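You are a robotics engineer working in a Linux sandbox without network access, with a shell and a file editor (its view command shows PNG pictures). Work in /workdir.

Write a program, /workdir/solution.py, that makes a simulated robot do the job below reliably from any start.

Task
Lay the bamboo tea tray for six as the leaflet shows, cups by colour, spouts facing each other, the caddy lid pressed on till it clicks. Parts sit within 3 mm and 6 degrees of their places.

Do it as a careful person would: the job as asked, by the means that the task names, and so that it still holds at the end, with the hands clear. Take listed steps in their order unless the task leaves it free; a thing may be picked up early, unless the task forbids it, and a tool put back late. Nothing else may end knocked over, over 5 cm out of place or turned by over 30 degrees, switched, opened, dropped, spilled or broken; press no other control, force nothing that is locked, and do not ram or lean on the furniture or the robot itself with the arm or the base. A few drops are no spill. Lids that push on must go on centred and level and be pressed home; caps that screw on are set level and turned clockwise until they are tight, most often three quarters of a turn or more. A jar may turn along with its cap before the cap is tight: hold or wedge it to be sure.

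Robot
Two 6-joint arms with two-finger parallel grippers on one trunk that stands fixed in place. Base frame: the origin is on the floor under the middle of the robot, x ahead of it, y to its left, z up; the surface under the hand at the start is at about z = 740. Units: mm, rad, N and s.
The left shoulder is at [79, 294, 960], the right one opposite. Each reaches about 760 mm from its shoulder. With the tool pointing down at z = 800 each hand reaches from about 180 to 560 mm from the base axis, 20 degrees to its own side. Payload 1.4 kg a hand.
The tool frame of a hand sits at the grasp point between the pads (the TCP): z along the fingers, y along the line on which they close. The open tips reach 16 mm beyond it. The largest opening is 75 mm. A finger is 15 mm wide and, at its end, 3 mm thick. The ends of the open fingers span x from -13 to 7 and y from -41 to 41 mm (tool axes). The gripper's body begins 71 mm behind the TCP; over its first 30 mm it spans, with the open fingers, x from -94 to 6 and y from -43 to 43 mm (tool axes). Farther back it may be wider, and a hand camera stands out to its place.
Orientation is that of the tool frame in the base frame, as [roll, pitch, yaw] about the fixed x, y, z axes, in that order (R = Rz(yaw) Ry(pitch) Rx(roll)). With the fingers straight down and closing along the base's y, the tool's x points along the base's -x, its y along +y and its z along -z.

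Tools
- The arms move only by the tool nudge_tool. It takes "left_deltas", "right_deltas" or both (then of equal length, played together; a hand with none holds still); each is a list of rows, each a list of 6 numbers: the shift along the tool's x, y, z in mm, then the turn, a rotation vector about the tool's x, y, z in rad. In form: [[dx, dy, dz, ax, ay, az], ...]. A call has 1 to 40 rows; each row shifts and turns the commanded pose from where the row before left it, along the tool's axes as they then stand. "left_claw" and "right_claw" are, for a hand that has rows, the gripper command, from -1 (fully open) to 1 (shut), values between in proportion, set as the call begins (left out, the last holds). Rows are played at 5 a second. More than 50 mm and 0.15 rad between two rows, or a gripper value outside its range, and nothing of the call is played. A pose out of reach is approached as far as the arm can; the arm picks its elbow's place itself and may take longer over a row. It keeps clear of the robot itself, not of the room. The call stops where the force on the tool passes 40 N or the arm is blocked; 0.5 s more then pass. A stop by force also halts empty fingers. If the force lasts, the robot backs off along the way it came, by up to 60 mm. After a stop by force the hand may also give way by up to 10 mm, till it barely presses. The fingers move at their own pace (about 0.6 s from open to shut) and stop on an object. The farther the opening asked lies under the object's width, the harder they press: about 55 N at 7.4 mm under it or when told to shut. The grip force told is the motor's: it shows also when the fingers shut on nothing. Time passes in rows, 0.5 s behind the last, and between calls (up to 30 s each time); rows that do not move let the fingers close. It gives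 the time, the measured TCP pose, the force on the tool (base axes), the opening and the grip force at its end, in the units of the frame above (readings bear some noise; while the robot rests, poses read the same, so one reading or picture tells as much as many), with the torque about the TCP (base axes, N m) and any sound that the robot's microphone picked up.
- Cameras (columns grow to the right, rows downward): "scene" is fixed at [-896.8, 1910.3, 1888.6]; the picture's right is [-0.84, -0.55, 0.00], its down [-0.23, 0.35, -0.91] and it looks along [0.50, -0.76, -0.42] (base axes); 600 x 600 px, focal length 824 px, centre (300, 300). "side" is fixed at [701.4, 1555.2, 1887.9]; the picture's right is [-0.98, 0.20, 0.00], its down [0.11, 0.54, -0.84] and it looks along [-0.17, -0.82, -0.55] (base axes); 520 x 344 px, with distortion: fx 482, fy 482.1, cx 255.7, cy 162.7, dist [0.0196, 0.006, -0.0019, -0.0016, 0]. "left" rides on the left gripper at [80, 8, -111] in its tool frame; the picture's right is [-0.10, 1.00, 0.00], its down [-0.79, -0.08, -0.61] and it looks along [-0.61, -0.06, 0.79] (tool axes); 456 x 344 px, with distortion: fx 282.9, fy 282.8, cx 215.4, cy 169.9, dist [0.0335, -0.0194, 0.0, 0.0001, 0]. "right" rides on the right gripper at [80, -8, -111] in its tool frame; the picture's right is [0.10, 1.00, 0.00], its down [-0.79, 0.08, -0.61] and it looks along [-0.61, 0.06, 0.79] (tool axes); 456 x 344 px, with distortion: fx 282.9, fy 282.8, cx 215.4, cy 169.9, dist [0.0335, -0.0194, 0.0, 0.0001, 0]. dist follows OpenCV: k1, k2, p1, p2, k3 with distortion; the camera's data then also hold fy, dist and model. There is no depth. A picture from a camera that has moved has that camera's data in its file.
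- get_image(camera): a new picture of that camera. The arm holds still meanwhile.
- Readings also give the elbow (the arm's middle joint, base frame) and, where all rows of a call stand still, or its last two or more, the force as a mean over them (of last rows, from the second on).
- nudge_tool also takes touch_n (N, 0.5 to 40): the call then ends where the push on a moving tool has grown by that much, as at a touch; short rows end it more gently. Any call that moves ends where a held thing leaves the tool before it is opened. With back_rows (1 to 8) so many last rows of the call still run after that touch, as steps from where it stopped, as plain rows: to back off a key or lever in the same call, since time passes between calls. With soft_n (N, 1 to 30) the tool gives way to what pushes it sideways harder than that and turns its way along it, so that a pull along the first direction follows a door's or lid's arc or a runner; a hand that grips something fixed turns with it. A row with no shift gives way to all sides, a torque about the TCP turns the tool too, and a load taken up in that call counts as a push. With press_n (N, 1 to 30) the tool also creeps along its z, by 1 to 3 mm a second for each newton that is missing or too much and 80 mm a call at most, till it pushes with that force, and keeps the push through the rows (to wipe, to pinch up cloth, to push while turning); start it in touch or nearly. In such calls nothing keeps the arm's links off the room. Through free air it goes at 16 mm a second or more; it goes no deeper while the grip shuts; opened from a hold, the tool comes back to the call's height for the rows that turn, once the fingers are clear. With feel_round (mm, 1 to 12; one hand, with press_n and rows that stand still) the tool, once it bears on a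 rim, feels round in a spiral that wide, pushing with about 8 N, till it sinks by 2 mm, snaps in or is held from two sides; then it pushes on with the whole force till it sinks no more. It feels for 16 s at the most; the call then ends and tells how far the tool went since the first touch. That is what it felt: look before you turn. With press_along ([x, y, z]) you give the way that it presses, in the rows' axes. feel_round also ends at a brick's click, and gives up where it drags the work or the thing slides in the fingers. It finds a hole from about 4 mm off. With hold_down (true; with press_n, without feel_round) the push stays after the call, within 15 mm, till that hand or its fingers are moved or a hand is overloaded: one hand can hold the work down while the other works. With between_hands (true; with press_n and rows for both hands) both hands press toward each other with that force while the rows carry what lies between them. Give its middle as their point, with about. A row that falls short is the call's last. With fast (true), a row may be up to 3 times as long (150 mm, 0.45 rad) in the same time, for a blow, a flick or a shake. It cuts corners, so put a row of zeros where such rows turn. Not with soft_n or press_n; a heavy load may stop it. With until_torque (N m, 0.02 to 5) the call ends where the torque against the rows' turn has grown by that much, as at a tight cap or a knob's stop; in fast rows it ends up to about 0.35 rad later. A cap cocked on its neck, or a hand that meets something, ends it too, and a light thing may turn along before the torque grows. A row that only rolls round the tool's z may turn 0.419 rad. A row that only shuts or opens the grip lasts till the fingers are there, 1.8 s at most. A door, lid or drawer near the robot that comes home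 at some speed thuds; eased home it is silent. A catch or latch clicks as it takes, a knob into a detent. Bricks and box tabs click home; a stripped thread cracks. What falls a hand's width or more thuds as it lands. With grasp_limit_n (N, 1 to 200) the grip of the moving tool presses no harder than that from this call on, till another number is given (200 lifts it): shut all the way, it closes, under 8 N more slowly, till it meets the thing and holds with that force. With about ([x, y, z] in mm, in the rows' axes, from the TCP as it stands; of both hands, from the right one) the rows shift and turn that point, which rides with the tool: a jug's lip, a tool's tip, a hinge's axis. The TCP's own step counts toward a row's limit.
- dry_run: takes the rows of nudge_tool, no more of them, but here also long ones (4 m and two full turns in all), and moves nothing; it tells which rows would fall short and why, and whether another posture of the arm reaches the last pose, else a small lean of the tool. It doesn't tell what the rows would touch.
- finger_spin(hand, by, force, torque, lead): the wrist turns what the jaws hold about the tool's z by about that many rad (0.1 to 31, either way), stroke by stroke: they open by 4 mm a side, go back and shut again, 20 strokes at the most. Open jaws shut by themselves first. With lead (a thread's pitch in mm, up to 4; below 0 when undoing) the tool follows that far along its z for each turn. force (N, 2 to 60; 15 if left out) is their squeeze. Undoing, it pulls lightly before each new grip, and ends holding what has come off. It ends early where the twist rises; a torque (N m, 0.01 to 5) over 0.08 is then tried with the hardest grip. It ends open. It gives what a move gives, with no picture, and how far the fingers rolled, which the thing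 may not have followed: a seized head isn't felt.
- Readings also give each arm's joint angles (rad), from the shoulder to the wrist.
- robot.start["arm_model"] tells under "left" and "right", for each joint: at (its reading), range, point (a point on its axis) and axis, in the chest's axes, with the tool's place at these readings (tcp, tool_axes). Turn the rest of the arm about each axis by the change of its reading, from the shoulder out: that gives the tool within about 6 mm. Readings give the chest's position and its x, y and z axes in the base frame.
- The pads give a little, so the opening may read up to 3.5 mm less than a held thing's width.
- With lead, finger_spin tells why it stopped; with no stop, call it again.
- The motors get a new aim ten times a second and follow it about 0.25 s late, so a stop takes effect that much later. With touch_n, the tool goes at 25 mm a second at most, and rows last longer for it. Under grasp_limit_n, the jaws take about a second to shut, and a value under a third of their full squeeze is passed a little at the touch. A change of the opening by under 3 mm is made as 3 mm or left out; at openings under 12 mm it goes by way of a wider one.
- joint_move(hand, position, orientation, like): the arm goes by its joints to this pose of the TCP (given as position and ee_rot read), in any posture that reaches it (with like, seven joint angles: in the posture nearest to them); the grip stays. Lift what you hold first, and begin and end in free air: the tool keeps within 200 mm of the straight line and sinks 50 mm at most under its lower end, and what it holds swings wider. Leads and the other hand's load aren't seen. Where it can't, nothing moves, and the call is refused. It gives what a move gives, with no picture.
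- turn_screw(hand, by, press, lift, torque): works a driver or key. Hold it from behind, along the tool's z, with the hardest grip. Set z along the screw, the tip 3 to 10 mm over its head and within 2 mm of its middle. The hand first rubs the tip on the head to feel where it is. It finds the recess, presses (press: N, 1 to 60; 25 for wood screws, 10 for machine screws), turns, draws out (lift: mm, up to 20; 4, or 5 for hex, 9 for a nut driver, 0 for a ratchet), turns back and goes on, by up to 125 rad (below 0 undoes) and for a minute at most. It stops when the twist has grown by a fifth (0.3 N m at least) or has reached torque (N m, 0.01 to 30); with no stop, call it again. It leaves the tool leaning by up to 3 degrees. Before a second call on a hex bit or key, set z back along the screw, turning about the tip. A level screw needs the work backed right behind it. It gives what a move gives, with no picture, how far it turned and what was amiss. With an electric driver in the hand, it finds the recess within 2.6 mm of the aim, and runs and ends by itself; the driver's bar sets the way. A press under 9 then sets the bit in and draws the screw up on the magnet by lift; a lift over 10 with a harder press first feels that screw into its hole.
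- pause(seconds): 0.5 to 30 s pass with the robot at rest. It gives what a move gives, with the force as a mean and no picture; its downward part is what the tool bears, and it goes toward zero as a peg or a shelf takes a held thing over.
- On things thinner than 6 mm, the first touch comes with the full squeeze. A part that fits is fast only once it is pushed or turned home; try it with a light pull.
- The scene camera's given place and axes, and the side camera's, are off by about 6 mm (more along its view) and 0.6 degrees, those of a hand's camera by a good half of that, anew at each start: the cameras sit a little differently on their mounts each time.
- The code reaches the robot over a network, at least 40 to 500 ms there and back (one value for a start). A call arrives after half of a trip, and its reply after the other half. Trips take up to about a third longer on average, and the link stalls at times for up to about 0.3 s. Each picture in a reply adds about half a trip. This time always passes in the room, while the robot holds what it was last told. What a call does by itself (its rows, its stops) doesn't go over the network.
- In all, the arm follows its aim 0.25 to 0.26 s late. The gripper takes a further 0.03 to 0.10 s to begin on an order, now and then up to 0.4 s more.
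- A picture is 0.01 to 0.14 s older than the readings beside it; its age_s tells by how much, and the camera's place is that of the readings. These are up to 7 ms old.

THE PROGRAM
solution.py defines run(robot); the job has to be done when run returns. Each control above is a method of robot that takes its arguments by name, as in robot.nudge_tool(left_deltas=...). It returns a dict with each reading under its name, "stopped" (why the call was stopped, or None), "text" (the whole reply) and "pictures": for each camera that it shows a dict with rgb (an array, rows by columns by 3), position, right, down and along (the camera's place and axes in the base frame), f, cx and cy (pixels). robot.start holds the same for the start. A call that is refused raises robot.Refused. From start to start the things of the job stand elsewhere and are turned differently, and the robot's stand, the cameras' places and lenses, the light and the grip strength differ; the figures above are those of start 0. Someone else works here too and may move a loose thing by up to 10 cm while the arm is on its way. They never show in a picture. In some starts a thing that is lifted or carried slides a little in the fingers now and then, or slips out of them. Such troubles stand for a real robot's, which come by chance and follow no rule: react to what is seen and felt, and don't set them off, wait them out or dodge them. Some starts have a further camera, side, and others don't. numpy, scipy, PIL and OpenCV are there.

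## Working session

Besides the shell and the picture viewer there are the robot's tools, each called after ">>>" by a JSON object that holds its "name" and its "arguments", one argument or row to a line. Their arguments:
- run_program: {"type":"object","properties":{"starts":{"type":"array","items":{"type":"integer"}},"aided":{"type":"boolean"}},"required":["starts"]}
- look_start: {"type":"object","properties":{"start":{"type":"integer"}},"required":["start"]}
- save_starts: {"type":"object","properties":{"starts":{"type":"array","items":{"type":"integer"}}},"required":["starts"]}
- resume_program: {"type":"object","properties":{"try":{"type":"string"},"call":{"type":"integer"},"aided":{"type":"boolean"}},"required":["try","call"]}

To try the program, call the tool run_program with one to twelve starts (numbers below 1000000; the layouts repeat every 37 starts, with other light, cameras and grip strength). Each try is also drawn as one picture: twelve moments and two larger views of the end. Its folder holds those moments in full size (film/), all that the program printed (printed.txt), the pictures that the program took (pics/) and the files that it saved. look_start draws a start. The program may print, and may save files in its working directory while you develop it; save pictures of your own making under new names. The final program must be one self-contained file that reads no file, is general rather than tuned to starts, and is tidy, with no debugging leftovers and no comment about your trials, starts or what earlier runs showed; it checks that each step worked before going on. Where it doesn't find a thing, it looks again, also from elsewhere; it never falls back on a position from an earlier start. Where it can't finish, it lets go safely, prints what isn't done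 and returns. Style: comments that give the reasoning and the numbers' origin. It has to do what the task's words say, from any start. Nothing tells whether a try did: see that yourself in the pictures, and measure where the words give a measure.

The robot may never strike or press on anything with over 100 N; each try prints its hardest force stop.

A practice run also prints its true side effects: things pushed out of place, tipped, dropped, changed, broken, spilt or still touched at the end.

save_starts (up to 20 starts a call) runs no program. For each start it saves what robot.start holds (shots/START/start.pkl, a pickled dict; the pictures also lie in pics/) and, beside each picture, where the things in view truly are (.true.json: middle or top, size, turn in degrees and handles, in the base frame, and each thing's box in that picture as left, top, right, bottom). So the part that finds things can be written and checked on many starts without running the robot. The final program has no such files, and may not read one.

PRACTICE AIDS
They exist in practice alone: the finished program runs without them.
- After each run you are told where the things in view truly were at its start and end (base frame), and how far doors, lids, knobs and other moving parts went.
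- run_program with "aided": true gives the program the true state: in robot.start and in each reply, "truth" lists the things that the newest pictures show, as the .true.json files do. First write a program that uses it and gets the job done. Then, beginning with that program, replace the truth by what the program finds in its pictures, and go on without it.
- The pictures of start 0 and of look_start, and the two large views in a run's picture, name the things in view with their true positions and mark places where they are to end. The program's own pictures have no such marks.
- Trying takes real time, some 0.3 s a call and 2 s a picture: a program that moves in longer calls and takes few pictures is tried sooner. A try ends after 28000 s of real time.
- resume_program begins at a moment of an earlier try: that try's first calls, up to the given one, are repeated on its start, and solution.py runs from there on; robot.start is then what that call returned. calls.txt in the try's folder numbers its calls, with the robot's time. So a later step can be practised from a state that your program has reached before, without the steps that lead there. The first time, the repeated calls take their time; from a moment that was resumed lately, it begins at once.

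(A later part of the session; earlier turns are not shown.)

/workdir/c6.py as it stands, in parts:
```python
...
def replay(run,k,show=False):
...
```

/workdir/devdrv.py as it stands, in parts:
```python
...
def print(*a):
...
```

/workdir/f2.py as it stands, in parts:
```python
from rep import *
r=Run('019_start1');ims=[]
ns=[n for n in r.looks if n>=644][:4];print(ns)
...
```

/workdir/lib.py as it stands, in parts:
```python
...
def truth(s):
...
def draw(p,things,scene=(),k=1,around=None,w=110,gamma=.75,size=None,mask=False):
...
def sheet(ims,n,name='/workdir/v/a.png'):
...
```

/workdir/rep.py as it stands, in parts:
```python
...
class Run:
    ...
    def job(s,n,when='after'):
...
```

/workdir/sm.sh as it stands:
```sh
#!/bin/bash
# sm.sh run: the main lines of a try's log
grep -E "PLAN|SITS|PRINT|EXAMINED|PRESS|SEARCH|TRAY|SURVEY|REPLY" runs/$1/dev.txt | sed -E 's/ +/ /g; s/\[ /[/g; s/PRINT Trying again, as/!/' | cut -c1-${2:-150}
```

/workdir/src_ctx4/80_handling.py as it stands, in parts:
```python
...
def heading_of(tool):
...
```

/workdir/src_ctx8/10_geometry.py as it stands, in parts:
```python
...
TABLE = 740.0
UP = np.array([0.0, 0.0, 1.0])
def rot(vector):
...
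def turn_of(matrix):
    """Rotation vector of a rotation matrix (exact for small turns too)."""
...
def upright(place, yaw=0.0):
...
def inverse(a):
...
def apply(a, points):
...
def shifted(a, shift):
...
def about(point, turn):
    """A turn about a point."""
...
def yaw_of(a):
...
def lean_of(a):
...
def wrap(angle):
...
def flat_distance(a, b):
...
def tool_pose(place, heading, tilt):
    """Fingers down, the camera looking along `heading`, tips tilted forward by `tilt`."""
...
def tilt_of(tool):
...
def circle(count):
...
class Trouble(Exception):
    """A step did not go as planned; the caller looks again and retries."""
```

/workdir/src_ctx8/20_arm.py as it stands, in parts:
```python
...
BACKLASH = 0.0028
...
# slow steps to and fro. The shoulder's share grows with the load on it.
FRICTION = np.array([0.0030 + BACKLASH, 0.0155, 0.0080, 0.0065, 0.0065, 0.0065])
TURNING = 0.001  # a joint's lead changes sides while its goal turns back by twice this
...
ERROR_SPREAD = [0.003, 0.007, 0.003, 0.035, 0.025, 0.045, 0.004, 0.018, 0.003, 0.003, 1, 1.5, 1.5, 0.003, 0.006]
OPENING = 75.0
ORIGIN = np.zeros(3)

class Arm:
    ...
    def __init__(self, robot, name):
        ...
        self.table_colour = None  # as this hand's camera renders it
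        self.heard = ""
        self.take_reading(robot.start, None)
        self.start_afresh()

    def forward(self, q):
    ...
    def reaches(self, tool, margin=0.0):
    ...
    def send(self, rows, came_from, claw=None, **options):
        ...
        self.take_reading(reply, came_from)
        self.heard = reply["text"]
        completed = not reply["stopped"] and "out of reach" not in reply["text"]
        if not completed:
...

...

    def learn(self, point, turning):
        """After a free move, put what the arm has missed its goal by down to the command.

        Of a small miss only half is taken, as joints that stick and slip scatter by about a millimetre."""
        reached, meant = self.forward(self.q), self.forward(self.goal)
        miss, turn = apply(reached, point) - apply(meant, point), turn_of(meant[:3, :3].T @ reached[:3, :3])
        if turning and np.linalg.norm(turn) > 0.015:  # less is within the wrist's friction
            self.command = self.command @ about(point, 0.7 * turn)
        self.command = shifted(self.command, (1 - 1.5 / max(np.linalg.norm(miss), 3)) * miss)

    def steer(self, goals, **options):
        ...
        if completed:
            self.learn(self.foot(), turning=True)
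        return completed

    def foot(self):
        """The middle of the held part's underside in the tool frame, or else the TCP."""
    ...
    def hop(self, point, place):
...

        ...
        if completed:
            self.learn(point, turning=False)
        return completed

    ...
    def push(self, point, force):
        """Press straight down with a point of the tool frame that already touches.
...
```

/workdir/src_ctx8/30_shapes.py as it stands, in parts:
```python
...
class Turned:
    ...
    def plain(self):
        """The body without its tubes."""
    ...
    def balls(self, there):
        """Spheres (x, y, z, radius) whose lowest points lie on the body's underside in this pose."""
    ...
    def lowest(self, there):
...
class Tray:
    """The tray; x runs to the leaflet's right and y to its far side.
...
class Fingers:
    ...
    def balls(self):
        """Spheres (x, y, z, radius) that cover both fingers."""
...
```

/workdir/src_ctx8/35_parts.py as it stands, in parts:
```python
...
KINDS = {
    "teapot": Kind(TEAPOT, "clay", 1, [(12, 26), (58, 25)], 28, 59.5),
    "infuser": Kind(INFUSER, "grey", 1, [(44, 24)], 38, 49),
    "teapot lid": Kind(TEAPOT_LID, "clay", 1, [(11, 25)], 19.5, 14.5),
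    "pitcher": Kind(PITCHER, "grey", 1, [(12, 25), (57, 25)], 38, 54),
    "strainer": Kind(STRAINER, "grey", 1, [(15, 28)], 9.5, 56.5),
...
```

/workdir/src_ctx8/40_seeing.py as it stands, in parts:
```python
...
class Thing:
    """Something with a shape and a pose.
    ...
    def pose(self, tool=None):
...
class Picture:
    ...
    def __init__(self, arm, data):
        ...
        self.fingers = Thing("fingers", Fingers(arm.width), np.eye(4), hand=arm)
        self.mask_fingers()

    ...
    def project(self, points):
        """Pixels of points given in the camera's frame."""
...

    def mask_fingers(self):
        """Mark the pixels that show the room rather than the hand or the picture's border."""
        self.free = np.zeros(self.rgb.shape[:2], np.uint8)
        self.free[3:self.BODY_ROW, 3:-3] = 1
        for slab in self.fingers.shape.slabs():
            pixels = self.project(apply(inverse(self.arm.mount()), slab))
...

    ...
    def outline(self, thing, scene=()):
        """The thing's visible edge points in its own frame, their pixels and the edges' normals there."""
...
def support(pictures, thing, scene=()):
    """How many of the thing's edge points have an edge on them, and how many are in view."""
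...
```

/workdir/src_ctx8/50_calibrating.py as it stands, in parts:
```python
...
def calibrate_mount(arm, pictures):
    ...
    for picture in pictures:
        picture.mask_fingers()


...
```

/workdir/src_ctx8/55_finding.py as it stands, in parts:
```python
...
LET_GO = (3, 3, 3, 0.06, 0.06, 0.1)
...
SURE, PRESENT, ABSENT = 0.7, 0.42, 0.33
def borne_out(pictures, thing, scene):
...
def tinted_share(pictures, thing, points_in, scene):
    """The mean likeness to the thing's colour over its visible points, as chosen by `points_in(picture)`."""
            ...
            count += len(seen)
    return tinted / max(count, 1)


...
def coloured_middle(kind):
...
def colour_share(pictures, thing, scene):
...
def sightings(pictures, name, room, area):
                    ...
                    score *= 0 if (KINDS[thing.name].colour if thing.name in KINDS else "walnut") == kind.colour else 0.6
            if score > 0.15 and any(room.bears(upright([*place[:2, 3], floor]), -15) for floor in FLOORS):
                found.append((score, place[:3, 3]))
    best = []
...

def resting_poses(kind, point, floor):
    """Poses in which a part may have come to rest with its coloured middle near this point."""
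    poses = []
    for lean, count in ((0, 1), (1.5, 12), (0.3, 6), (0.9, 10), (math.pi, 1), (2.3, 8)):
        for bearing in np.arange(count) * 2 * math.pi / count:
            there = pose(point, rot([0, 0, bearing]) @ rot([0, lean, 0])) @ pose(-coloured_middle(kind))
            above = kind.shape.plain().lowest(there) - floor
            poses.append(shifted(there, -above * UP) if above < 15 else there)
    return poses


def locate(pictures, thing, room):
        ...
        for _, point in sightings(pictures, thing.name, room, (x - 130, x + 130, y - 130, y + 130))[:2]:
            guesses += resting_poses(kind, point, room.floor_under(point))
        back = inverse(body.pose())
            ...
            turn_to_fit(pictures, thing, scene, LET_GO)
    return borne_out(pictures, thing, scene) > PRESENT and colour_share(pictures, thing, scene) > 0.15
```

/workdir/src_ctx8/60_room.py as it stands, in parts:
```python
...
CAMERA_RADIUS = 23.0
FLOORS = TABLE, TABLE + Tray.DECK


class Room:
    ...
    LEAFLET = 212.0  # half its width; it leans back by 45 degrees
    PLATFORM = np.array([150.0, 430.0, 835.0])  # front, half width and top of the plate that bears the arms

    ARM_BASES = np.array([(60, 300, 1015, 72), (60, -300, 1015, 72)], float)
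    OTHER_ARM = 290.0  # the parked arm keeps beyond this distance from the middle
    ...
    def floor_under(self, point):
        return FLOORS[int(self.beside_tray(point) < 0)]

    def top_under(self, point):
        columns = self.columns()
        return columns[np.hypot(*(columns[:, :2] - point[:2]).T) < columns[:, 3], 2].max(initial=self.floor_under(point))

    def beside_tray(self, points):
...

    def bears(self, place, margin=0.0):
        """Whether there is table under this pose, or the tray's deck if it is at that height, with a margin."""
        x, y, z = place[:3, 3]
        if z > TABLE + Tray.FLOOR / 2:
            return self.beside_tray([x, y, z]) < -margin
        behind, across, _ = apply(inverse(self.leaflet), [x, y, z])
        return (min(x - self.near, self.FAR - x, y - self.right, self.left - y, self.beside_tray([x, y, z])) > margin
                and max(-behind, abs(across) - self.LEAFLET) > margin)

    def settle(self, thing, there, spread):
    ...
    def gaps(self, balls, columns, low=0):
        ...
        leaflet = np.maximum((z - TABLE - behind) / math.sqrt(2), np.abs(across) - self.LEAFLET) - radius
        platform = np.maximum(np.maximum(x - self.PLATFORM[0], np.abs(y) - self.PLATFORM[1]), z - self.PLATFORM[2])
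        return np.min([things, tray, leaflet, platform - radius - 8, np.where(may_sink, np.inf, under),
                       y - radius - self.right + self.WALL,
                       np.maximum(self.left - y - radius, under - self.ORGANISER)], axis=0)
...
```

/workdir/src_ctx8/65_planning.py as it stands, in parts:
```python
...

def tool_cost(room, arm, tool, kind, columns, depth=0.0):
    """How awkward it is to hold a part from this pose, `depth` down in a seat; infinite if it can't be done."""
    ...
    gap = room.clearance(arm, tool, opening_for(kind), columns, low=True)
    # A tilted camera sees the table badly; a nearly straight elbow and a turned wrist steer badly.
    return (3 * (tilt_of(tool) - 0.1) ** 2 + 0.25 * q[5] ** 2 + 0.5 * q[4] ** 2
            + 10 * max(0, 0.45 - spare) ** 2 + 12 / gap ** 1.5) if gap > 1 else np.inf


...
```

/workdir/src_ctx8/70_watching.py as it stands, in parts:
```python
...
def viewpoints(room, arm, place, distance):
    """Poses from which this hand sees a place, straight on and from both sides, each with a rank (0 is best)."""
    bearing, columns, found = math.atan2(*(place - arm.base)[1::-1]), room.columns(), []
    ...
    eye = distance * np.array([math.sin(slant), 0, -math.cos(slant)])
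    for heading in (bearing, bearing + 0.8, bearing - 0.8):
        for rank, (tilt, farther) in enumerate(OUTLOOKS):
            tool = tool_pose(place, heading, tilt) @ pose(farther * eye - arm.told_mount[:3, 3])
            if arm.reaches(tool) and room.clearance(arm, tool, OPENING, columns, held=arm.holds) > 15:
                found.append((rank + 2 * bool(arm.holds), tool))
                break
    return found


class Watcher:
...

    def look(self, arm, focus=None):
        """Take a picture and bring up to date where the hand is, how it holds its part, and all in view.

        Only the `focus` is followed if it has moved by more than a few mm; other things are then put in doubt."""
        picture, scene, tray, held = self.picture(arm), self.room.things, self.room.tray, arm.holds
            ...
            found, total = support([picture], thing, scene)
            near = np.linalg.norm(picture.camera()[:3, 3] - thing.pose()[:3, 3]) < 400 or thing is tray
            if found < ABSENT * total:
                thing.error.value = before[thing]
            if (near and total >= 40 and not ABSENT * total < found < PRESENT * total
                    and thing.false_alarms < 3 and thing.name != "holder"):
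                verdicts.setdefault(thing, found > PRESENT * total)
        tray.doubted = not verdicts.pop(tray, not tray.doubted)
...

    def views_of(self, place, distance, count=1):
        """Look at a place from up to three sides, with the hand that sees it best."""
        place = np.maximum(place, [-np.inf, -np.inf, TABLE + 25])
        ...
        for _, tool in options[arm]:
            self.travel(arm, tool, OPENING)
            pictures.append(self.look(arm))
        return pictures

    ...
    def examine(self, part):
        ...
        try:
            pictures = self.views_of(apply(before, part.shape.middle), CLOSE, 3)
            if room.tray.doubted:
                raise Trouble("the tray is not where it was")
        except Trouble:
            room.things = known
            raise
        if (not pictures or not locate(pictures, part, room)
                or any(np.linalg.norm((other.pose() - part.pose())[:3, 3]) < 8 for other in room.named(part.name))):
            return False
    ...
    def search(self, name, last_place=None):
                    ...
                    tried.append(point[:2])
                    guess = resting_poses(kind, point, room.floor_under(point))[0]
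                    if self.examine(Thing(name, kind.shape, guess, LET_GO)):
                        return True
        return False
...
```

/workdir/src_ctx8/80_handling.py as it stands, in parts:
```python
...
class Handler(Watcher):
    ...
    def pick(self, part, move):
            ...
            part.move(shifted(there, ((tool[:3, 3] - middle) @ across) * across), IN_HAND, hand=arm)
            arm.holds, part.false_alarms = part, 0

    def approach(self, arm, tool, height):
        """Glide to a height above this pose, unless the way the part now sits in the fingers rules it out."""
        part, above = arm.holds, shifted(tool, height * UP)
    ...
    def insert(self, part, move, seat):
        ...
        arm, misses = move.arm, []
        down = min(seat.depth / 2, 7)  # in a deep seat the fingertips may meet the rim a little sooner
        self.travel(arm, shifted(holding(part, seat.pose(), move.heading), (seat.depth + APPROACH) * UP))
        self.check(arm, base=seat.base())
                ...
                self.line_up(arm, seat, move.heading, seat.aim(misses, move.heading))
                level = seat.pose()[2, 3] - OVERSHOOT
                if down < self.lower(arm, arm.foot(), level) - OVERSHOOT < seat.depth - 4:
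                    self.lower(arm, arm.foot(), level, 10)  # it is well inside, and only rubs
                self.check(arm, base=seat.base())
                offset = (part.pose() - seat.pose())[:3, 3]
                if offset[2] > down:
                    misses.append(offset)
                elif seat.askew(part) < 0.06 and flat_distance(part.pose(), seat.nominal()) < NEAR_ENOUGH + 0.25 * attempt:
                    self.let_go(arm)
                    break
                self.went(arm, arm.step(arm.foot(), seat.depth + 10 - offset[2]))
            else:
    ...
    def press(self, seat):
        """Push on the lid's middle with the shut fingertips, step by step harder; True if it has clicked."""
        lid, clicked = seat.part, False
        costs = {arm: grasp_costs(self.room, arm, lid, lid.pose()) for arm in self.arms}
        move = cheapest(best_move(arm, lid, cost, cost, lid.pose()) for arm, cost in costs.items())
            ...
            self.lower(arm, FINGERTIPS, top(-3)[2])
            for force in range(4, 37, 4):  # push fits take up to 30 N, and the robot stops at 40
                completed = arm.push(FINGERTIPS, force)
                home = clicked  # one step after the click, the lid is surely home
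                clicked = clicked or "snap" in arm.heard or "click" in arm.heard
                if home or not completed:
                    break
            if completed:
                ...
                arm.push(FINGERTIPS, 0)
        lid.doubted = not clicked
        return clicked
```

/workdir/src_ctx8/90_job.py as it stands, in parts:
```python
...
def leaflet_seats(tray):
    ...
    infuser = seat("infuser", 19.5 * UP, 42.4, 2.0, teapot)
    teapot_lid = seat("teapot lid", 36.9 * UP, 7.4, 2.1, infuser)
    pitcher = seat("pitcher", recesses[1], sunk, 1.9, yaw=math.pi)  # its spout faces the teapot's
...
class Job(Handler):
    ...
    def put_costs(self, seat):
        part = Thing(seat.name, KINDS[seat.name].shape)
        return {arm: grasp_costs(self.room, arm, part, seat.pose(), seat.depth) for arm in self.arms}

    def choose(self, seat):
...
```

View /workdir/v/a.png

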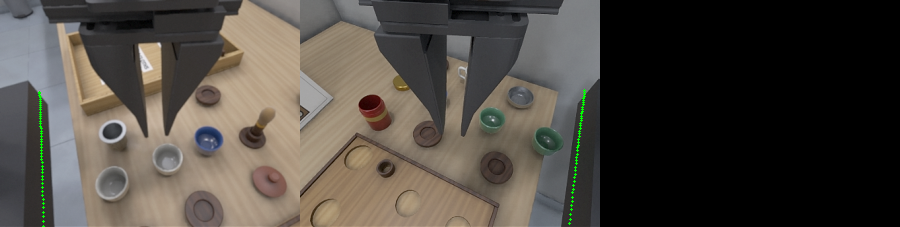

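```bash
cd /workdir; for s in 0 1 2 3; do ./sm.sh 019_start$s 120 | grep -E "brush|caddy"; done; awk '/PLAN brush/{f=1} f&&/line up|lower|over seat/{print} /does not go/{exit}' runs/019_start2/dev.txt | sed -E 's/look tool.*sup ([0-9\/]+) \| over seat\(rad,tan,z\)/\1/; s/ +/ /g; s/tray.*//' | cut -c1-80 | head -75
```

```text
 370.9 #238 PLAN caddy [575. -221. 740.4] right cost 0.7 tilt 0.30 
 421.5 #273 SITS caddy True [0.1 -0.3 0.5] nominal 0.3 lean 0.2 hops 7 dips 1
 421.5 #273 PLAN caddy lid [605.4 -375.3 740.2] right cost 0.9 tilt 0.40 
 466.3 #302 SITS caddy lid True [-0.4 -0.1 0.1] nominal 0.7 lean 0.1 hops 4 dips 1
 498.7 #325 EXAMINED caddy lid True [505.4 -128.6 811.6] -> [505.2 -128.4 811.9] lean 0
 533.5 #347 EXAMINED caddy lid True [505.7 -128.6 810.8] -> [505.2 -128.7 811.5] lean 1
 567.8 #370 EXAMINED caddy lid True [505.5 -128.8 810.8] -> [505.1 -129. 811.6] lean 1
 604.0 #393 EXAMINED caddy lid True [505.3 -129.1 811. ] -> [505.1 -129.2 811.7] lean 1
 604.0 #393 PLAN brush [580.1 302.5 745.1] left cost 1.3 tilt 0.50 
 663.8 #430 SITS brush True [-0. -0.1 0.1] nominal 0.1 lean 0.6 hops 4 dips 1
1241.4 #768 EXAMINED caddy lid True [505.4 -129. 810.5] -> [505. -129.3 811.6] lean 0
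1283.2 #793 EXAMINED caddy lid True [505.6 -128.8 810.4] -> [505.3 -129.2 811.4] lean 1
1319.4 #815 EXAMINED caddy lid True [505.5 -128.7 810.3] -> [505.2 -129.3 811.4] lean 1
1356.8 #838 EXAMINED caddy lid True [505.3 -129. 810.9] -> [505.3 -129.3 811.5] lean 1
1412.8 #870 EXAMINED caddy lid True [505.2 -129.1 811.1] -> [505.1 -129.4 811.7] lean 0
1449.1 #892 EXAMINED caddy lid True [505.5 -128.9 810.5] -> [505.2 -129.3 811.5] lean 1
1489.6 #916 EXAMINED caddy lid True [505.6 -128.9 810.4] -> [505.3 -129.3 811.6] lean 1
1526.2 #938 EXAMINED caddy lid True [505.8 -128.9 810.5] -> [505.5 -129.3 811.4] lean 1
1553.4 #950 PRINT Not done: the click of the caddy lid.
 268.9 #184 PLAN caddy [505.9 -253.2 740.1] right cost 0.4 tilt 0.10 
 297.4 #208 SITS caddy True [0.2 -0.4 0.6] nominal 0.5 lean 0.9 hops 2 dips 1
 297.4 #208 PLAN caddy lid [529.2 -365.6 740.1] right cost 0.3 tilt 0.10 
 351.4 #255 SITS caddy lid True [-0.1 -0.5 0.3] nominal 2.3 lean 0.9 hops 7 dips 3
 365.8 #267 PLAN brush [509.5 226.4 745.1] left cost 1.6 tilt 0.50 
 394.5 #283 ! the brush has shifted in the fingers.
 394.5 #283 PLAN brush [421.1 -175.6 834.8] held left cost 1.8 tilt -0.30 via [318.5 -10.3 762. ] lean 0.00 
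 414.7 #294 PLAN brush [316. -8.4 762. ] right cost 0.5 tilt 0.20 
 464.3 #332 SITS brush True [-0. 0.1 0.1] nominal 0.1 lean 0.5 hops 4 dips 1
 571.9 #395 ! the brush is not where it was.
 581.6 #401 EXAMINED brush True [418.6 -174.3 756.2] -> [417.8 -174.8 756.2] lean 0
 468.8 #239 PLAN caddy [570.2 -217.5 740.2] right cost 0.7 tilt 0.30 
 537.5 #281 SITS caddy True [0.1 -1. 0.8] nominal 1.0 lean 0.6 hops 10 dips 1
 537.5 #281 PLAN caddy lid [662.8 -303.8 740. ] right cost 1.9 tilt 0.50 
 594.9 #316 SITS caddy lid True [-0.1 -0.2 -0.2] nominal 1.5 lean 0.5 hops 5 dips 2
 615.6 #328 PLAN brush [534.4 314.4 745. ] left cost 2.4 tilt 0.70 
 826.3 #452 ! the brush does not go into its seat.
 826.3 #452 PLAN brush [498.1 -135.6 827.9] held left cost 2.6 tilt -0.30 via [395.7 28.9 762. ] lean 0.00 
 852.0 #464 PLAN brush [398.5 25.4 762. ] right cost 0.4 tilt 0.20 
 938.1 #513 SITS brush True [-0. 0. 0.1] nominal 0.0 lean 0.3 hops 8 dips 2
 560.5 #337 PLAN caddy [674. -145.3 740.3] right cost 2.9 tilt 0.70 
 630.2 #384 SITS caddy True [0.7 0.3 0.1] nominal 0.7 lean 0.3 hops 10 dips 2
 630.2 #384 PLAN caddy lid [724. -264.8 740. ] right cost 4.3 tilt 0.78 
 673.5 #410 SITS caddy lid True [0.6 -0.5 -0.8] nominal 1.2 lean 0.3 hops 2 dips 1
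 692.8 #424 PLAN brush [551.9 288.1 744.9] left cost 2.0 tilt 0.60 
 747.9 #457 SITS brush True [-0.1 -0.6 0.2] nominal 0.6 lean 1.0 hops 5 dips 1
 634.2 #337 lower 0.7
 642.5 #341 54/73[ 2.1 5. 74.3] lean 1.0 
 642.5 #341 line up [0. 0. 0.] q [-78.2 99.1 78.4 68.9 8.4 -14.1]
 645.4 #343 57/73[-2.8 2.3 14.6] lean 0.7 
 648.8 #345 55/73[-0.7 0.1 6.5] lean 0.6 
 652.5 #347 56/73[1.9 0.2 4.2] lean 0.4 
 656.1 #349 54/73[-0.7 0.2 4.7] lean 0.5 
 659.7 #351 lower 23.1
 659.7 #352 55/73[-1.3 -0.6 0.1] lean 1.2 
 662.2 #353 line up [ 0.2 -0.2 0. ] q [-79. 102.1 100.1 44.6 8.3 -15.7]
 663.6 #355 56/73[ 0.8 -1. 15.3] lean 1.0 
 667.1 #357 54/73[-1.2 -1.5 4.1] lean 0.6 
 671.0 #359 52/73[-1.3 0.2 3.2] lean 0.5 
 674.6 #361 55/73[0. 1.1 2.7] lean 0.7 
 678.2 #363 55/73[1.6 0.5 6.4] lean 0.9 
 681.9 #365 54/73[ 1.7 -1.4 5.9] lean 1.3 
 685.8 #367 53/73[-0.9 1.6 4.4] lean 0.5 
 689.6 #369 54/73[2.2 0.9 7.3] lean 0.7 
 693.3 #371 56/73[ 0.5 -1.6 3.9] lean 0.9 
 697.0 #373 50/62[-4.1 -1.3 -0.2] lean 0.2 
 700.6 #375 55/73[ 3.2 -0.2 8.1] lean 1.3 
 704.3 #377 55/73[1.1 0.4 3.9] lean 0.8 
 707.8 #379 lower 23.3
 707.8 #380 54/73[3.7 0.1 0.8] lean 1.4 
 710.1 #381 line up [ 0.2 -0.2 0. ] q [-78.9 100.7 104.6 39.3 7.8 -15.8]
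 712.8 #383 54/73[1.1 1.4 5.8] lean 1.5 
 716.4 #385 54/73[1.8 1.1 5.3] lean 1.2 
 720.0 #387 52/72[-1.5 -1.3 1.5] lean 0.6 
 723.6 #389 53/72[ 0.2 -0.7 4.3] lean 0.7 
 727.1 #391 lower 23.6
 727.1 #392 55/71[-0.8 -0.8 0. ] lean 0.3 
 729.4 #393 line up [ 0.2 -0.2 0. ] q [-79. 101.2 102.7 41. 8.1 -16.1]
 732.1 #395 54/72[1.7 0.4 3.2] lean 0.6 
 735.7 #397 54/72[2.2 1.3 4.6] lean 1.1 
 739.2 #399 53/72[-0.1 1.1 6.4] lean 0.8 
 742.8 #401 53/72[-0.8 -0.4 3.8] lean 0.8 
 746.6 #403 54/72[ 2.6 -0.7 6.1] lean 1.2 
 750.3 #405 54/72[-1.1 -0.6 4.7] lean 0.7 
 753.9 #407 50/62[-1.2 0.3 -0.7] lean 0.6 
 757.5 #409 55/72[1.3 0.6 6.3] lean 1.2 
 763.5 #413 lower 24.3
 763.5 #414 51/72[ 3.5 -0. 0.8] lean 1.5 
 766.0 #415 line up [ 0.2 -0.2 0. ] q [-79. 100.7 104.5 39. 8.5 -16.1]
 768.7 #417 54/72[1.7 0.5 6.3] lean 1.4 
 772.2 #419 53/72[ 0.7 -0.1 5.8] lean 1.1 
 775.6 #421 lower 23.7
 775.6 #422 51/73[ 2.2 -1.3 0.8] lean 1.2 
 778.0 #423 line up [ 0.2 -0.2 0. ] q [-79.3 100.3 104.6 39.5 8.6 -16.3]
 780.7 #425 54/72[ 1.1 -0.7 6.1] lean 1.2 
 784.2 #427 53/72[-0.8 -1.3 5.5] lean 1.1 
 788.0 #429 53/72[ 0.6 -1.5 5.5] lean 0.9 
 791.5 #431 53/72[-1.5 2.2 1.1] lean 0.6 
 795.0 #433 53/72[2.1 0.2 6.9] lean 1.0 
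 798.6 #435 53/72[1.4 0.5 6.1] lean 1.0 
 802.2 #437 54/73[0. 0.4 5.4] lean 1.0 
 805.9 #439 lower 22.7
 805.9 #440 51/67[-0.5 -0.1 -0.3] lean 0.8 
 808.4 #441 line up [ 0.5 -0.4 0. ] q [-79.4 100.8 104.3 39.7 9.2 -16.6]
 811.1 #443 55/73[ 0.6 -0.6 4.4] lean 0.9 
 814.6 #445 55/73[1.9 2.3 4.7] lean 1.4 
 818.2 #447 53/72[ 0. -0.1 4.6] lean 1.1 
 821.7 #449 lower 23.7
 821.7 #450 51/72[ 1.8 -1. 0.8] lean 1.3 
```

```bash
cd /workdir; cat > p1.py <<'EOF'
import re
def sub(f,a,b,n=1):
    s=open('src/'+f).read();assert s.count(a)>=1,(f,a);assert n==0 or s.count(a)==n,(f,a,s.count(a));open('src/'+f,'w').write(s.replace(a,b))
EOF
cat > p2.py <<'EOF'
from p1 import sub
f='20_arm.py'
sub(f,'FRICTION = np.array([0.0030 + BACKLASH','FRICTION = np.array([0.0040 + BACKLASH')
sub(f,'''        self.heard = ""
''','''        self.clicked = False  # a catch was heard during one of its moves
''')
sub(f,'''        self.heard = reply["text"]
''','''        self.clicked |= "snap" in reply["text"] or "click" in reply["text"]
''')
sub(f,'''    def learn(self, point, turning):
        """After a free move, put what the arm has missed its goal by down to the command.

        Of a small miss only half is taken, as joints that stick and slip scatter by about a millimetre."""
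        reached, meant = self.forward(self.q), self.forward(self.goal)
        miss, turn = apply(reached, point) - apply(meant, point), turn_of(meant[:3, :3].T @ reached[:3, :3])
        if turning and np.linalg.norm(turn) > 0.015:  # less is within the wrist's friction
            self.command = self.command @ about(point, 0.7 * turn)
        self.command = shifted(self.command, (1 - 1.5 / max(np.linalg.norm(miss), 3)) * miss)
''','''    def learn(self, point, hopped=False):
        """After a free move, put what the arm has missed its goal by down to the command.

        Up to 2.5 mm of a miss is the scatter of joints that stick and slip. A hop
        repeats a third of that the next time, and three quarters across the arm."""
        reached, meant = self.forward(self.q), self.forward(self.goal)
        miss, turn = apply(reached, point) - apply(meant, point), turn_of(meant[:3, :3].T @ reached[:3, :3])
        if not hopped and np.linalg.norm(turn) > 0.015:  # less is within the wrist's friction
            self.command = self.command @ about(point, 0.7 * turn)
        shares = np.maximum(1 - 2.5 / max(np.linalg.norm(miss), 2.5), hopped * np.array([0.35, 0.75, 0.35]))
        axes = rot(self.q[0] * UP)
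        self.command = shifted(self.command, axes @ (shares * (miss @ axes)))
''')
sub(f,'self.learn(self.foot(), turning=True)','self.learn(self.foot())')
sub(f,'self.learn(point, turning=False)','self.learn(point, hopped=True)')
sub(f,'''OPENING = 75.0
''','''PLATFORM = np.array([172.0, 470.0, 840.0])  # front, half width and top of the plate that bears the arms
OPENING = 75.0
''')
f='40_seeing.py'
sub(f,'self.mask_fingers()','self.mask()')
sub('50_calibrating.py','picture.mask_fingers()','picture.mask()')
sub(f,'''    def mask_fingers(self):
        """Mark the pixels that show the room rather than the hand or the picture's border."""
        self.free = np.zeros(self.rgb.shape[:2], np.uint8)
        self.free[3:self.BODY_ROW, 3:-3] = 1
''','''    def mask(self):
        """Mark the pixels that show the room rather than the hand, the robot's platform or the picture's border."""
        self.free = np.zeros(self.rgb.shape[:2], np.uint8)
        self.free[3:self.BODY_ROW, 3:-3] = 1
        rows, columns = np.indices(self.free.shape)
        # The platform lies on one side of the plane through the eye and its front edge.
        camera = self.camera()
        x, y, z = np.cross(PLATFORM - camera[:3, 3], [0, 1, 0]) @ camera[:3, :3]
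        self.free[x * (columns - self.centre[0]) / self.focal[0] + y * (rows - self.centre[1]) / self.focal[1] + z < 0] = 0
''')
f='55_finding.py'
sub(f,'''    return tinted / max(count, 1)
''','''    return (tinted + 0.3) / (count + 1)  # a thing that is all covered gets the benefit of the doubt
''')
sub(f,'''            if score > 0.15 and any(room.bears(upright([*place[:2, 3], floor]), -15) for floor in FLOORS):
''','''            if score > 0.15 and room.inland(place[:3, 3]) > -5:
''')
sub(f,'''def resting_poses(kind, point, floor):
    """Poses in which a part may have come to rest with its coloured middle near this point."""
    poses = []
    for lean, count in ((0, 1), (1.5, 12), (0.3, 6), (0.9, 10), (math.pi, 1), (2.3, 8)):
        for bearing in np.arange(count) * 2 * math.pi / count:
            there = pose(point, rot([0, 0, bearing]) @ rot([0, lean, 0])) @ pose(-coloured_middle(kind))
            above = kind.shape.plain().lowest(there) - floor
            poses.append(shifted(there, -above * UP) if above < 15 else there)
    return poses
''','''def resting_poses(kind, point, room):
    """Poses in which a part may have come to rest with its coloured middle at this point, or straight under it."""
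    floor = room.floor_under(point)
    poses = [pose(point, rot([0, 0, 2 * math.pi * step / steps]) @ rot([0, lean, 0])) @ pose(-coloured_middle(kind))
             for lean, steps in ((0, 1), (1.5, 12), (0.3, 6), (0.9, 10), (math.pi, 1), (2.3, 8)) for step in range(steps)]
    on_floor = [shifted(there, (floor - kind.shape.plain().lowest(there)) * UP) for there in poses]
    return on_floor + poses if room.top_under(point, kind.shape.radius) > floor else on_floor
''')
sub(f,'resting_poses(kind, point, room.floor_under(point))','resting_poses(kind, point, room)')
sub(f,'''    return borne_out(pictures, thing, scene) > PRESENT and colour_share(pictures, thing, scene) > 0.15
''','''    return (borne_out(pictures, thing, scene) > PRESENT and colour_share(pictures, thing, scene) > 0.15
            and room.holds_up(thing))
''')
f='60_room.py'
sub(f,'''FLOORS = TABLE, TABLE + Tray.DECK
''','')
sub(f,'''    PLATFORM = np.array([150.0, 430.0, 835.0])  # front, half width and top of the plate that bears the arms

''','''    TRUNK = 30.0  # the robot's own front, above its platform
''')
sub(f,'''        return FLOORS[int(self.beside_tray(point) < 0)]

    def top_under(self, point):
        columns = self.columns()
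        return columns[np.hypot(*(columns[:, :2] - point[:2]).T) < columns[:, 3], 2].max(initial=self.floor_under(point))
''','''        return TABLE + Tray.DECK * (self.beside_tray(point) < 0)

    def top_under(self, point, radius=0.0):
        columns = self.columns()
        under = np.hypot(*(columns[:, :2] - point[:2]).T) < columns[:, 3] + radius
        return columns[under, 2].max(initial=self.floor_under(point))
''')
sub(f,'''    def bears(self, place, margin=0.0):
        """Whether there is table under this pose, or the tray's deck if it is at that height, with a margin."""
        x, y, z = place[:3, 3]
        if z > TABLE + Tray.FLOOR / 2:
            return self.beside_tray([x, y, z]) < -margin
        behind, across, _ = apply(inverse(self.leaflet), [x, y, z])
        return (min(x - self.near, self.FAR - x, y - self.right, self.left - y, self.beside_tray([x, y, z])) > margin
                and max(-behind, abs(across) - self.LEAFLET) > margin)
''','''    def inland(self, point):
        """How far a point is from the table's edges, the organiser and the leaflet; below zero beyond them."""
        (x, y, _), (behind, across, _) = point, apply(inverse(self.leaflet), point)
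        return min(x - self.near, self.FAR - x, y - self.right, self.left - y, max(-behind, abs(across) - self.LEAFLET))

    def bears(self, place, margin=0.0):
        """Whether there is table under this pose, or the tray's deck if it is at that height, with a margin."""
        point = place[:3, 3]
        if point[2] > TABLE + Tray.FLOOR / 2:
            return self.beside_tray(point) < -margin
        return min(self.inland(point), self.beside_tray(point)) > margin

    def holds_up(self, thing):
        """Whether a thing could rest in its pose: over the table, and touching it or something else."""
        there = thing.pose()
        return (self.inland(apply(there, thing.shape.middle)) > -5
                and self.gaps(thing.shape.balls(there), self.columns(but=[thing])).min() < 5)
''')
sub(f,'''        platform = np.maximum(np.maximum(x - self.PLATFORM[0], np.abs(y) - self.PLATFORM[1]), z - self.PLATFORM[2])
        return np.min([things, tray, leaflet, platform - radius - 8, np.where(may_sink, np.inf, under),
''','''        robot = np.minimum((np.abs(balls[:, :3]) - PLATFORM).max(1), x - self.TRUNK) - radius
        return np.min([things, tray, leaflet, robot, np.where(may_sink, np.inf, under),
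''')
f='65_planning.py'
sub(f,'''def tool_cost(room''','''def sight_past_platform(eye, point):
    """By how much the line of sight to a point passes before the platform's edge."""
    return point[0] + (eye[0] - point[0]) * max(PLATFORM[2] - point[2], 0) / (eye[2] - point[2]) - PLATFORM[0]


def tool_cost(room''')
sub(f,'''    # A tilted camera sees the table badly; a nearly straight elbow and a turned wrist steer badly.
    return (3 * (tilt_of(tool) - 0.1) ** 2 + 0.25 * q[5] ** 2 + 0.5 * q[4] ** 2
            + 10 * max(0, 0.45 - spare) ** 2 + 12 / gap ** 1.5) if gap > 1 else np.inf
''','''    hidden = max(0, 20 - sight_past_platform(apply(tool, arm.told_mount[:3, 3]) + HOVER * UP, tool[:3, 3]))
    # A tilted camera sees the table badly; a nearly straight elbow and a turned wrist steer badly.
    return (3 * (tilt_of(tool) - 0.1) ** 2 + (hidden / 20) ** 2 + 0.25 * q[5] ** 2 + 0.5 * q[4] ** 2
            + 10 * max(0, 0.45 - spare) ** 2 + 12 / gap ** 1.5) if gap > 1 else np.inf
''')
f='70_watching.py'
sub(f,'''    """Poses from which this hand sees a place, straight on and from both sides, each with a rank (0 is best)."""''',
'''    """Poses from which this hand sees a place from sides well apart, each with a rank (0 is best)."""''')
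sub(f,'''    for heading in (bearing, bearing + 0.8, bearing - 0.8):
        for rank, (tilt, farther) in enumerate(OUTLOOKS):
            tool = tool_pose(place, heading, tilt) @ pose(farther * eye - arm.told_mount[:3, 3])
            if arm.reaches(tool) and room.clearance(arm, tool, OPENING, columns, held=arm.holds) > 15:
                found.append((rank + 2 * bool(arm.holds), tool))
                break
    return found
''','''    for turn in (0, 0.8, -0.8, 0.4, -0.4, 1.2, -1.2, 1.6, -1.6):
        for rank, (tilt, farther) in enumerate(OUTLOOKS):
            frame = tool_pose(place, bearing + turn, tilt)
            tool = frame @ pose(farther * eye - arm.told_mount[:3, 3])
            if (all(abs(wrap(heading_of(tool) - heading_of(other))) > 0.6 for _, other in found)
                    and sight_past_platform(apply(frame, eye), place) > 5 and arm.reaches(tool)
                    and room.clearance(arm, tool, OPENING, columns, held=arm.holds) > 15):
                found.append((rank + 2 * bool(arm.holds), tool))
    return found
''')
sub(f,'''    def look(self, arm, focus=None):
        """Take a picture and bring up to date where the hand is, how it holds its part, and all in view.

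        Only the `focus` is followed if it has moved by more than a few mm; other things are then put in doubt."""''',
'''    def look(self, arm, focus=None, judging=True):
        """Take a picture and bring up to date where the hand is, how it holds its part, and all in view.

        Only the `focus` is followed if it has moved by more than a few mm. Other things are
        then put in doubt, unless not `judging` because an unknown thing may be hiding them."""''')
sub(f,'''            near = np.linalg.norm(picture.camera()[:3, 3] - thing.pose()[:3, 3]) < 400 or thing is tray
            if found < ABSENT * total:
                thing.error.value = before[thing]
            if (near and total >= 40 and not ABSENT * total < found < PRESENT * total
                    and thing.false_alarms < 3 and thing.name != "holder"):
''','''            judged = judging and thing.name in KINDS and math.dist(picture.camera()[:3, 3], thing.pose()[:3, 3]) < 400
            if found < ABSENT * total:
                thing.error.value = before[thing]
            if ((judged or thing is tray) and thing.false_alarms < 3
                    and total >= 40 and not ABSENT * total < found < PRESENT * total):
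''')
sub(f,'''    def views_of(self, place, distance, count=1):
        """Look at a place from up to three sides, with the hand that sees it best."""''','''    def views_of(self, place, distance, count=1, judging=True):
        """Look at a place from up to so many sides, with the hand that sees it best."""''')
sub(f,'''            self.travel(arm, tool, OPENING)
            pictures.append(self.look(arm))
''','''            with contextlib.suppress(Trouble):  # a view that can't be reached is done without
                self.travel(arm, tool, OPENING)
                pictures.append(self.look(arm, judging=judging))
''')
sub(f,'''        try:
            pictures = self.views_of(apply(before, part.shape.middle), CLOSE, 3)
            if room.tray.doubted:
                raise Trouble("the tray is not where it was")
        except Trouble:
            room.things = known
            raise
''','''        pictures = self.views_of(apply(before, part.shape.middle), CLOSE, 3, judging=False)
        if room.tray.doubted:
            room.things = known
            raise Trouble("the tray is not where it was")
''')
sub(f,'''                    guess = resting_poses(kind, point, room.floor_under(point))[0]
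                    if self.examine(Thing(name, kind.shape, guess, LET_GO)):
''','''                    if self.examine(Thing(name, kind.shape, resting_poses(kind, point, room)[0], LET_GO)):
''')
f='80_handling.py'
sub(f,'''            arm.holds, part.false_alarms = part, 0
''','''            arm.holds, part.false_alarms = part, 0
            for either in self.arms:
                either.clicked = False
''')
sub(f,'''        down = min(seat.depth / 2, 7)  # in a deep seat the fingertips may meet the rim a little sooner
''','''        down = min(seat.depth / 2, 12)  # in a deep seat the fingertips may meet the rim sooner
        spared = np.clip(seat.depth - 7.5, -OVERSHOOT, 2)  # a part that is well inside needn't be lowered all the way
''')
sub(f,'''                level = seat.pose()[2, 3] - OVERSHOOT
                if down < self.lower(arm, arm.foot(), level) - OVERSHOOT < seat.depth - 4:
''','''                level = seat.pose()[2, 3] + spared
                if down < self.lower(arm, arm.foot(), level) + spared < seat.depth - 4:
''')
sub(f,'''                if offset[2] > down:
                    misses.append(offset)
                elif seat.askew(part) < 0.06 and flat_distance(part.pose(), seat.nominal()) < NEAR_ENOUGH + 0.25 * attempt:
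                    self.let_go(arm)
                    break
''','''                near = flat_distance(part.pose(), seat.nominal()) < NEAR_ENOUGH + 0.25 * attempt
                if arm.clicked or (offset[2] < down and near and seat.askew(part) < 0.06):
                    self.let_go(arm)
                    break
                if offset[2] > down:
                    misses.append(offset)
''')
sub(f,'''        lid, clicked = seat.part, False
''','''        lid = seat.part
''')
sub(f,'''            for force in range(4, 37, 4):  # push fits take up to 30 N, and the robot stops at 40
                completed = arm.push(FINGERTIPS, force)
                home = clicked  # one step after the click, the lid is surely home
                clicked = clicked or "snap" in arm.heard or "click" in arm.heard
                if home or not completed:
''','''            for force in range(4, 33, 4):  # push fits take up to 30 N
                # The catch may take early, even while the lid is set on; a firm push after that brings it home.
                home = force >= 16 and any(either.clicked for either in self.arms)
                completed = arm.push(FINGERTIPS, force)
                if home or not completed:
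''')
sub(f,'''        lid.doubted = not clicked
        return clicked
''','''        lid.doubted = not any(either.clicked for either in self.arms)
        return not lid.doubted
''')
f='90_job.py'
sub(f,'seat("teapot lid", 36.9 * UP, 7.4, 2.1, infuser)','seat("teapot lid", 38 * UP, 6.3, 2.1, infuser)')
sub(f,'''        part = Thing(seat.name, KINDS[seat.name].shape)
        return {arm: grasp_costs(self.room, arm, part, seat.pose(), seat.depth) for arm in self.arms}
''','''        """For each arm, the costs of holding a part in the seat; stretched beyond 520 mm it steers less finely."""
        part, place = Thing(seat.name, KINDS[seat.name].shape), seat.pose()
        return {arm: grasp_costs(self.room, arm, part, place, seat.depth)
                + max(0, flat_distance(place, pose(arm.base)) - 520) ** 2 / 8000 / seat.play for arm in self.arms}
''')
EOF
python3 p2.py && grep -n "FLOORS\|\.heard" src/*.py; python3 c6.py
```

```text
teapot lid [126, 128, 130] [(0.2, array([550.78,  22.22, 785.  ]))]
True [533.72  68.35 813.74] 0.04696247267125895 sup 0.7281729418413266 col 0.8816447 0.13415265083312988
infuser [140, 142, 144] [(0.54, array([646., 150., 760.])), (0.43, array([634.,  48., 772.])), (0.42, array([649.,  84., 760.]))]
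True [658.91  48.89 793.65] 2.424192746657743 sup 0.4764245185714952 col 0.65398353 7.0791425704956055
pitcher [170, 172, 174] [(0.62, array([ 441.94, -405.36,  800.  ])), (0.34, array([ 270.94, -435.36,  800.  ])), (0.34, array([ 312.94, -465.36,  772.  ]))]
True [ 444.95 -408.28  740.64] 0.008679931452383946 sup 0.836821145604339 col 0.82958686 0.7544939517974854
```

```bash
cd /workdir; cat > f4.py <<'EOF'
from c6 import *
j,P,t,ns=replay('019_start2',2);R=j.room
print(R.leaflet[:3,3],np.degrees(yaw_of(R.leaflet)),R.near,R.right,R.left)
print([ (x['name'],x['centre'],x.get('size'),x.get('turn')) for x in truth(2) if 'leaf' in x['name']])
ok=locate(P,t,R);print(ok,R.inland(apply(t.pose(),t.shape.middle)),R.gaps(t.shape.balls(t.pose()),R.columns()).min(),t.shape.lowest(t.pose()))
ims=[]
for p in P:
    im=draw(p,[t],R.things+[t],k=.8);H,W=p.rgb.shape[:2]
    c=apply(inverse(p.camera())@R.leaflet,[[0,y,0] for y in range(-212,213,8)])
    for u in p.project(c[c[:,2]>20]): cv2.circle(im,(int(.8*(W-1-u[0])),int(.8*(H-1-u[1]))),1,(255,0,0),-1)
    ims.append(im)
sheet(ims,3)
EOF
rm -f v/a.png; python3 f4.py
```

```text
[652. -40. 740.] 1.71887338539249 234.0 -466.0 464.0
[]
True 4.991660309633289 4.163464578631306 744.1634645786313
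```

View /workdir/v/a.png

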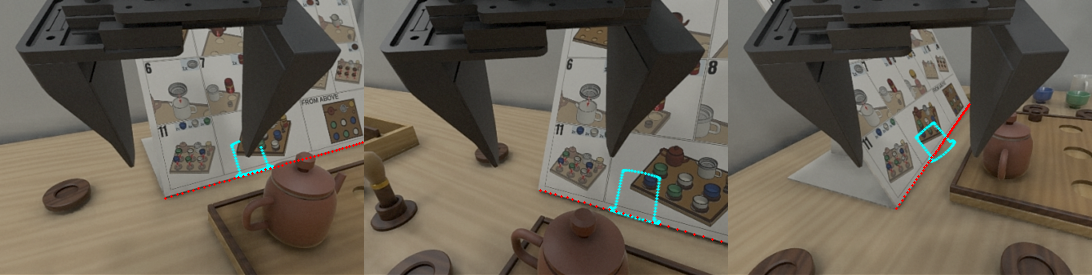

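```bash
cd /workdir; cat > f5.py <<'EOF'
from c6 import *
def cs(P,t,S,k):
    m=coloured_middle(KINDS[t.name]);return tinted_share(P,t,lambda p:m+k*(p.outline(t)[0]-m),S)
for run in ('019_start1','019_start2','019_start3'):
    r=Run(run);E=[e for e in r.L if e['kind']=='examine']
    for k in range(min(len(E),5)):
        try: j,P,t,ns=replay(run,k)
        except IndexError: continue
        ok=locate(P,t,j.room);S=j.room.things
        print(run,t.name,ns,ok,t.pose()[:3,3],'lean %.2f sup %.2f'%(lean_of(t.pose()),borne_out(P,t,S)),np.array([cs(P,t,S,x) for x in(.7,1.25,1.4)]))
r=Run('019_start3');rows={}
for n in list(r.looks)[::3]:
    j,a,p,f=r.job(n);S=j.room.things
    for t in S[2:]:
        fo,to=support([p],t,S)
        if to>=40 and not t.hand and np.linalg.norm(p.camera()[:3,3]-t.pose()[:3,3])<400: rows.setdefault(t.name,[]).append((fo/to,cs([p],t,S,.7),cs([p],t,S,.7)-cs([p],t,S,1.3)))
for k,v in rows.items(): v=np.array(v);print(k,len(v),'sup',np.percentile(v[:,0],[5,50]),'in',np.percentile(v[:,1],[5,50]),'diff',np.percentile(v[:,2],[5,50]))
EOF
python3 f5.py
```

```text
019_start1 stand [337, 339, 341] True [403.71 134.41 741.07] lean 0.01 sup 0.77 [0.96 0.4  0.36]
019_start1 brush [397, 399, 401] True [ 417.55 -174.95  757.06] lean 0.00 sup 0.76 [0.22 0.27 0.24]
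019_start1 stand [536, 538, 540] True [ 276.87 -149.23  756.03] lean 0.01 sup 0.78 [0.94 0.46 0.45]
019_start1 green cup [647] True [ 192.96 -343.56  739.53] lean 0.02 sup 0.75 [0.93 0.01 0.02]
019_start1 green cup [650] True [ 191.33 -343.74  738.98] lean 0.03 sup 0.82 [0.92 0.01 0.02]
019_start2 teapot lid [126, 128, 130] True [533.72  68.35 813.74] lean 0.05 sup 0.73 [0.88 0.29 0.26]
019_start2 infuser [132, 134, 136] False [532.34  68.28 778.3 ] lean 0.01 sup 0.85 [0.07 0.11 0.07]
019_start2 infuser [140, 142, 144] True [658.91  48.89 793.65] lean 2.42 sup 0.48 [0.65 0.66 0.64]
019_start2 pitcher [170, 172, 174] True [ 444.95 -408.28  740.64] lean 0.01 sup 0.84 [0.83 0.31 0.3 ]
019_start2 pitcher [178, 180] True [ 444.75 -407.9   740.77] lean 0.00 sup 0.85 [0.86 0.28 0.29]
019_start3 teapot lid [202, 204, 206] True [552.26  93.56 813.69] lean 0.05 sup 0.73 [0.91 0.29 0.25]
019_start3 infuser [208, 210, 212] True [553.98  93.66 776.83] lean 0.02 sup 0.62 [0.15 0.   0.  ]
019_start3 infuser [216, 218, 220] False [674. 196. 756.] lean 0.00 sup 0.17 [0.39 0.29 0.27]
019_start3 infuser [222, 224, 226] False [713. 196. 740.] lean 0.00 sup 0.22 [0.52 0.4  0.37]
019_start3 infuser [228, 230] False [735.71 204.19 795.5 ] lean 2.42 sup 0.47 [0.46 0.44 0.48]
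teapot 34 sup [0.55 0.62] in [0.31 0.57] diff [0.21 0.42]
teapot lid 14 sup [0.63 0.69] in [0.88 0.91] diff [0.59 0.9 ]
infuser 5 sup [0.37 0.54] in [0.11 0.6 ] diff [0.03 0.25]
stand 98 sup [0.73 0.83] in [0.65 0.83] diff [0.3  0.48]
brush 10 sup [0.65 0.79] in [0.13 0.18] diff [-0.04  0.03]
pitcher 25 sup [0.57 0.66] in [0.01 0.14] diff [-0.11  0.  ]
green cup 16 sup [0.34 0.81] in [0.89 0.94] diff [0.88 0.93]
strainer 16 sup [0.53 0.72] in [0.63 0.74] diff [0.28 0.51]
blue cup 9 sup [0.77 0.8 ] in [0.74 0.79] diff [0.73 0.79]
caddy 11 sup [0.6  0.74] in [0.36 0.47] diff [0.16 0.34]
caddy lid 5 sup [0.87 0.87] in [0.1  0.13] diff [0.09 0.12]
white cup 14 sup [0.67 0.85] in [0.42 0.73] diff [0.41 0.72]
brush stand 1 sup [0.96 0.96] in [0.82 0.82] diff [0.81 0.81]
```

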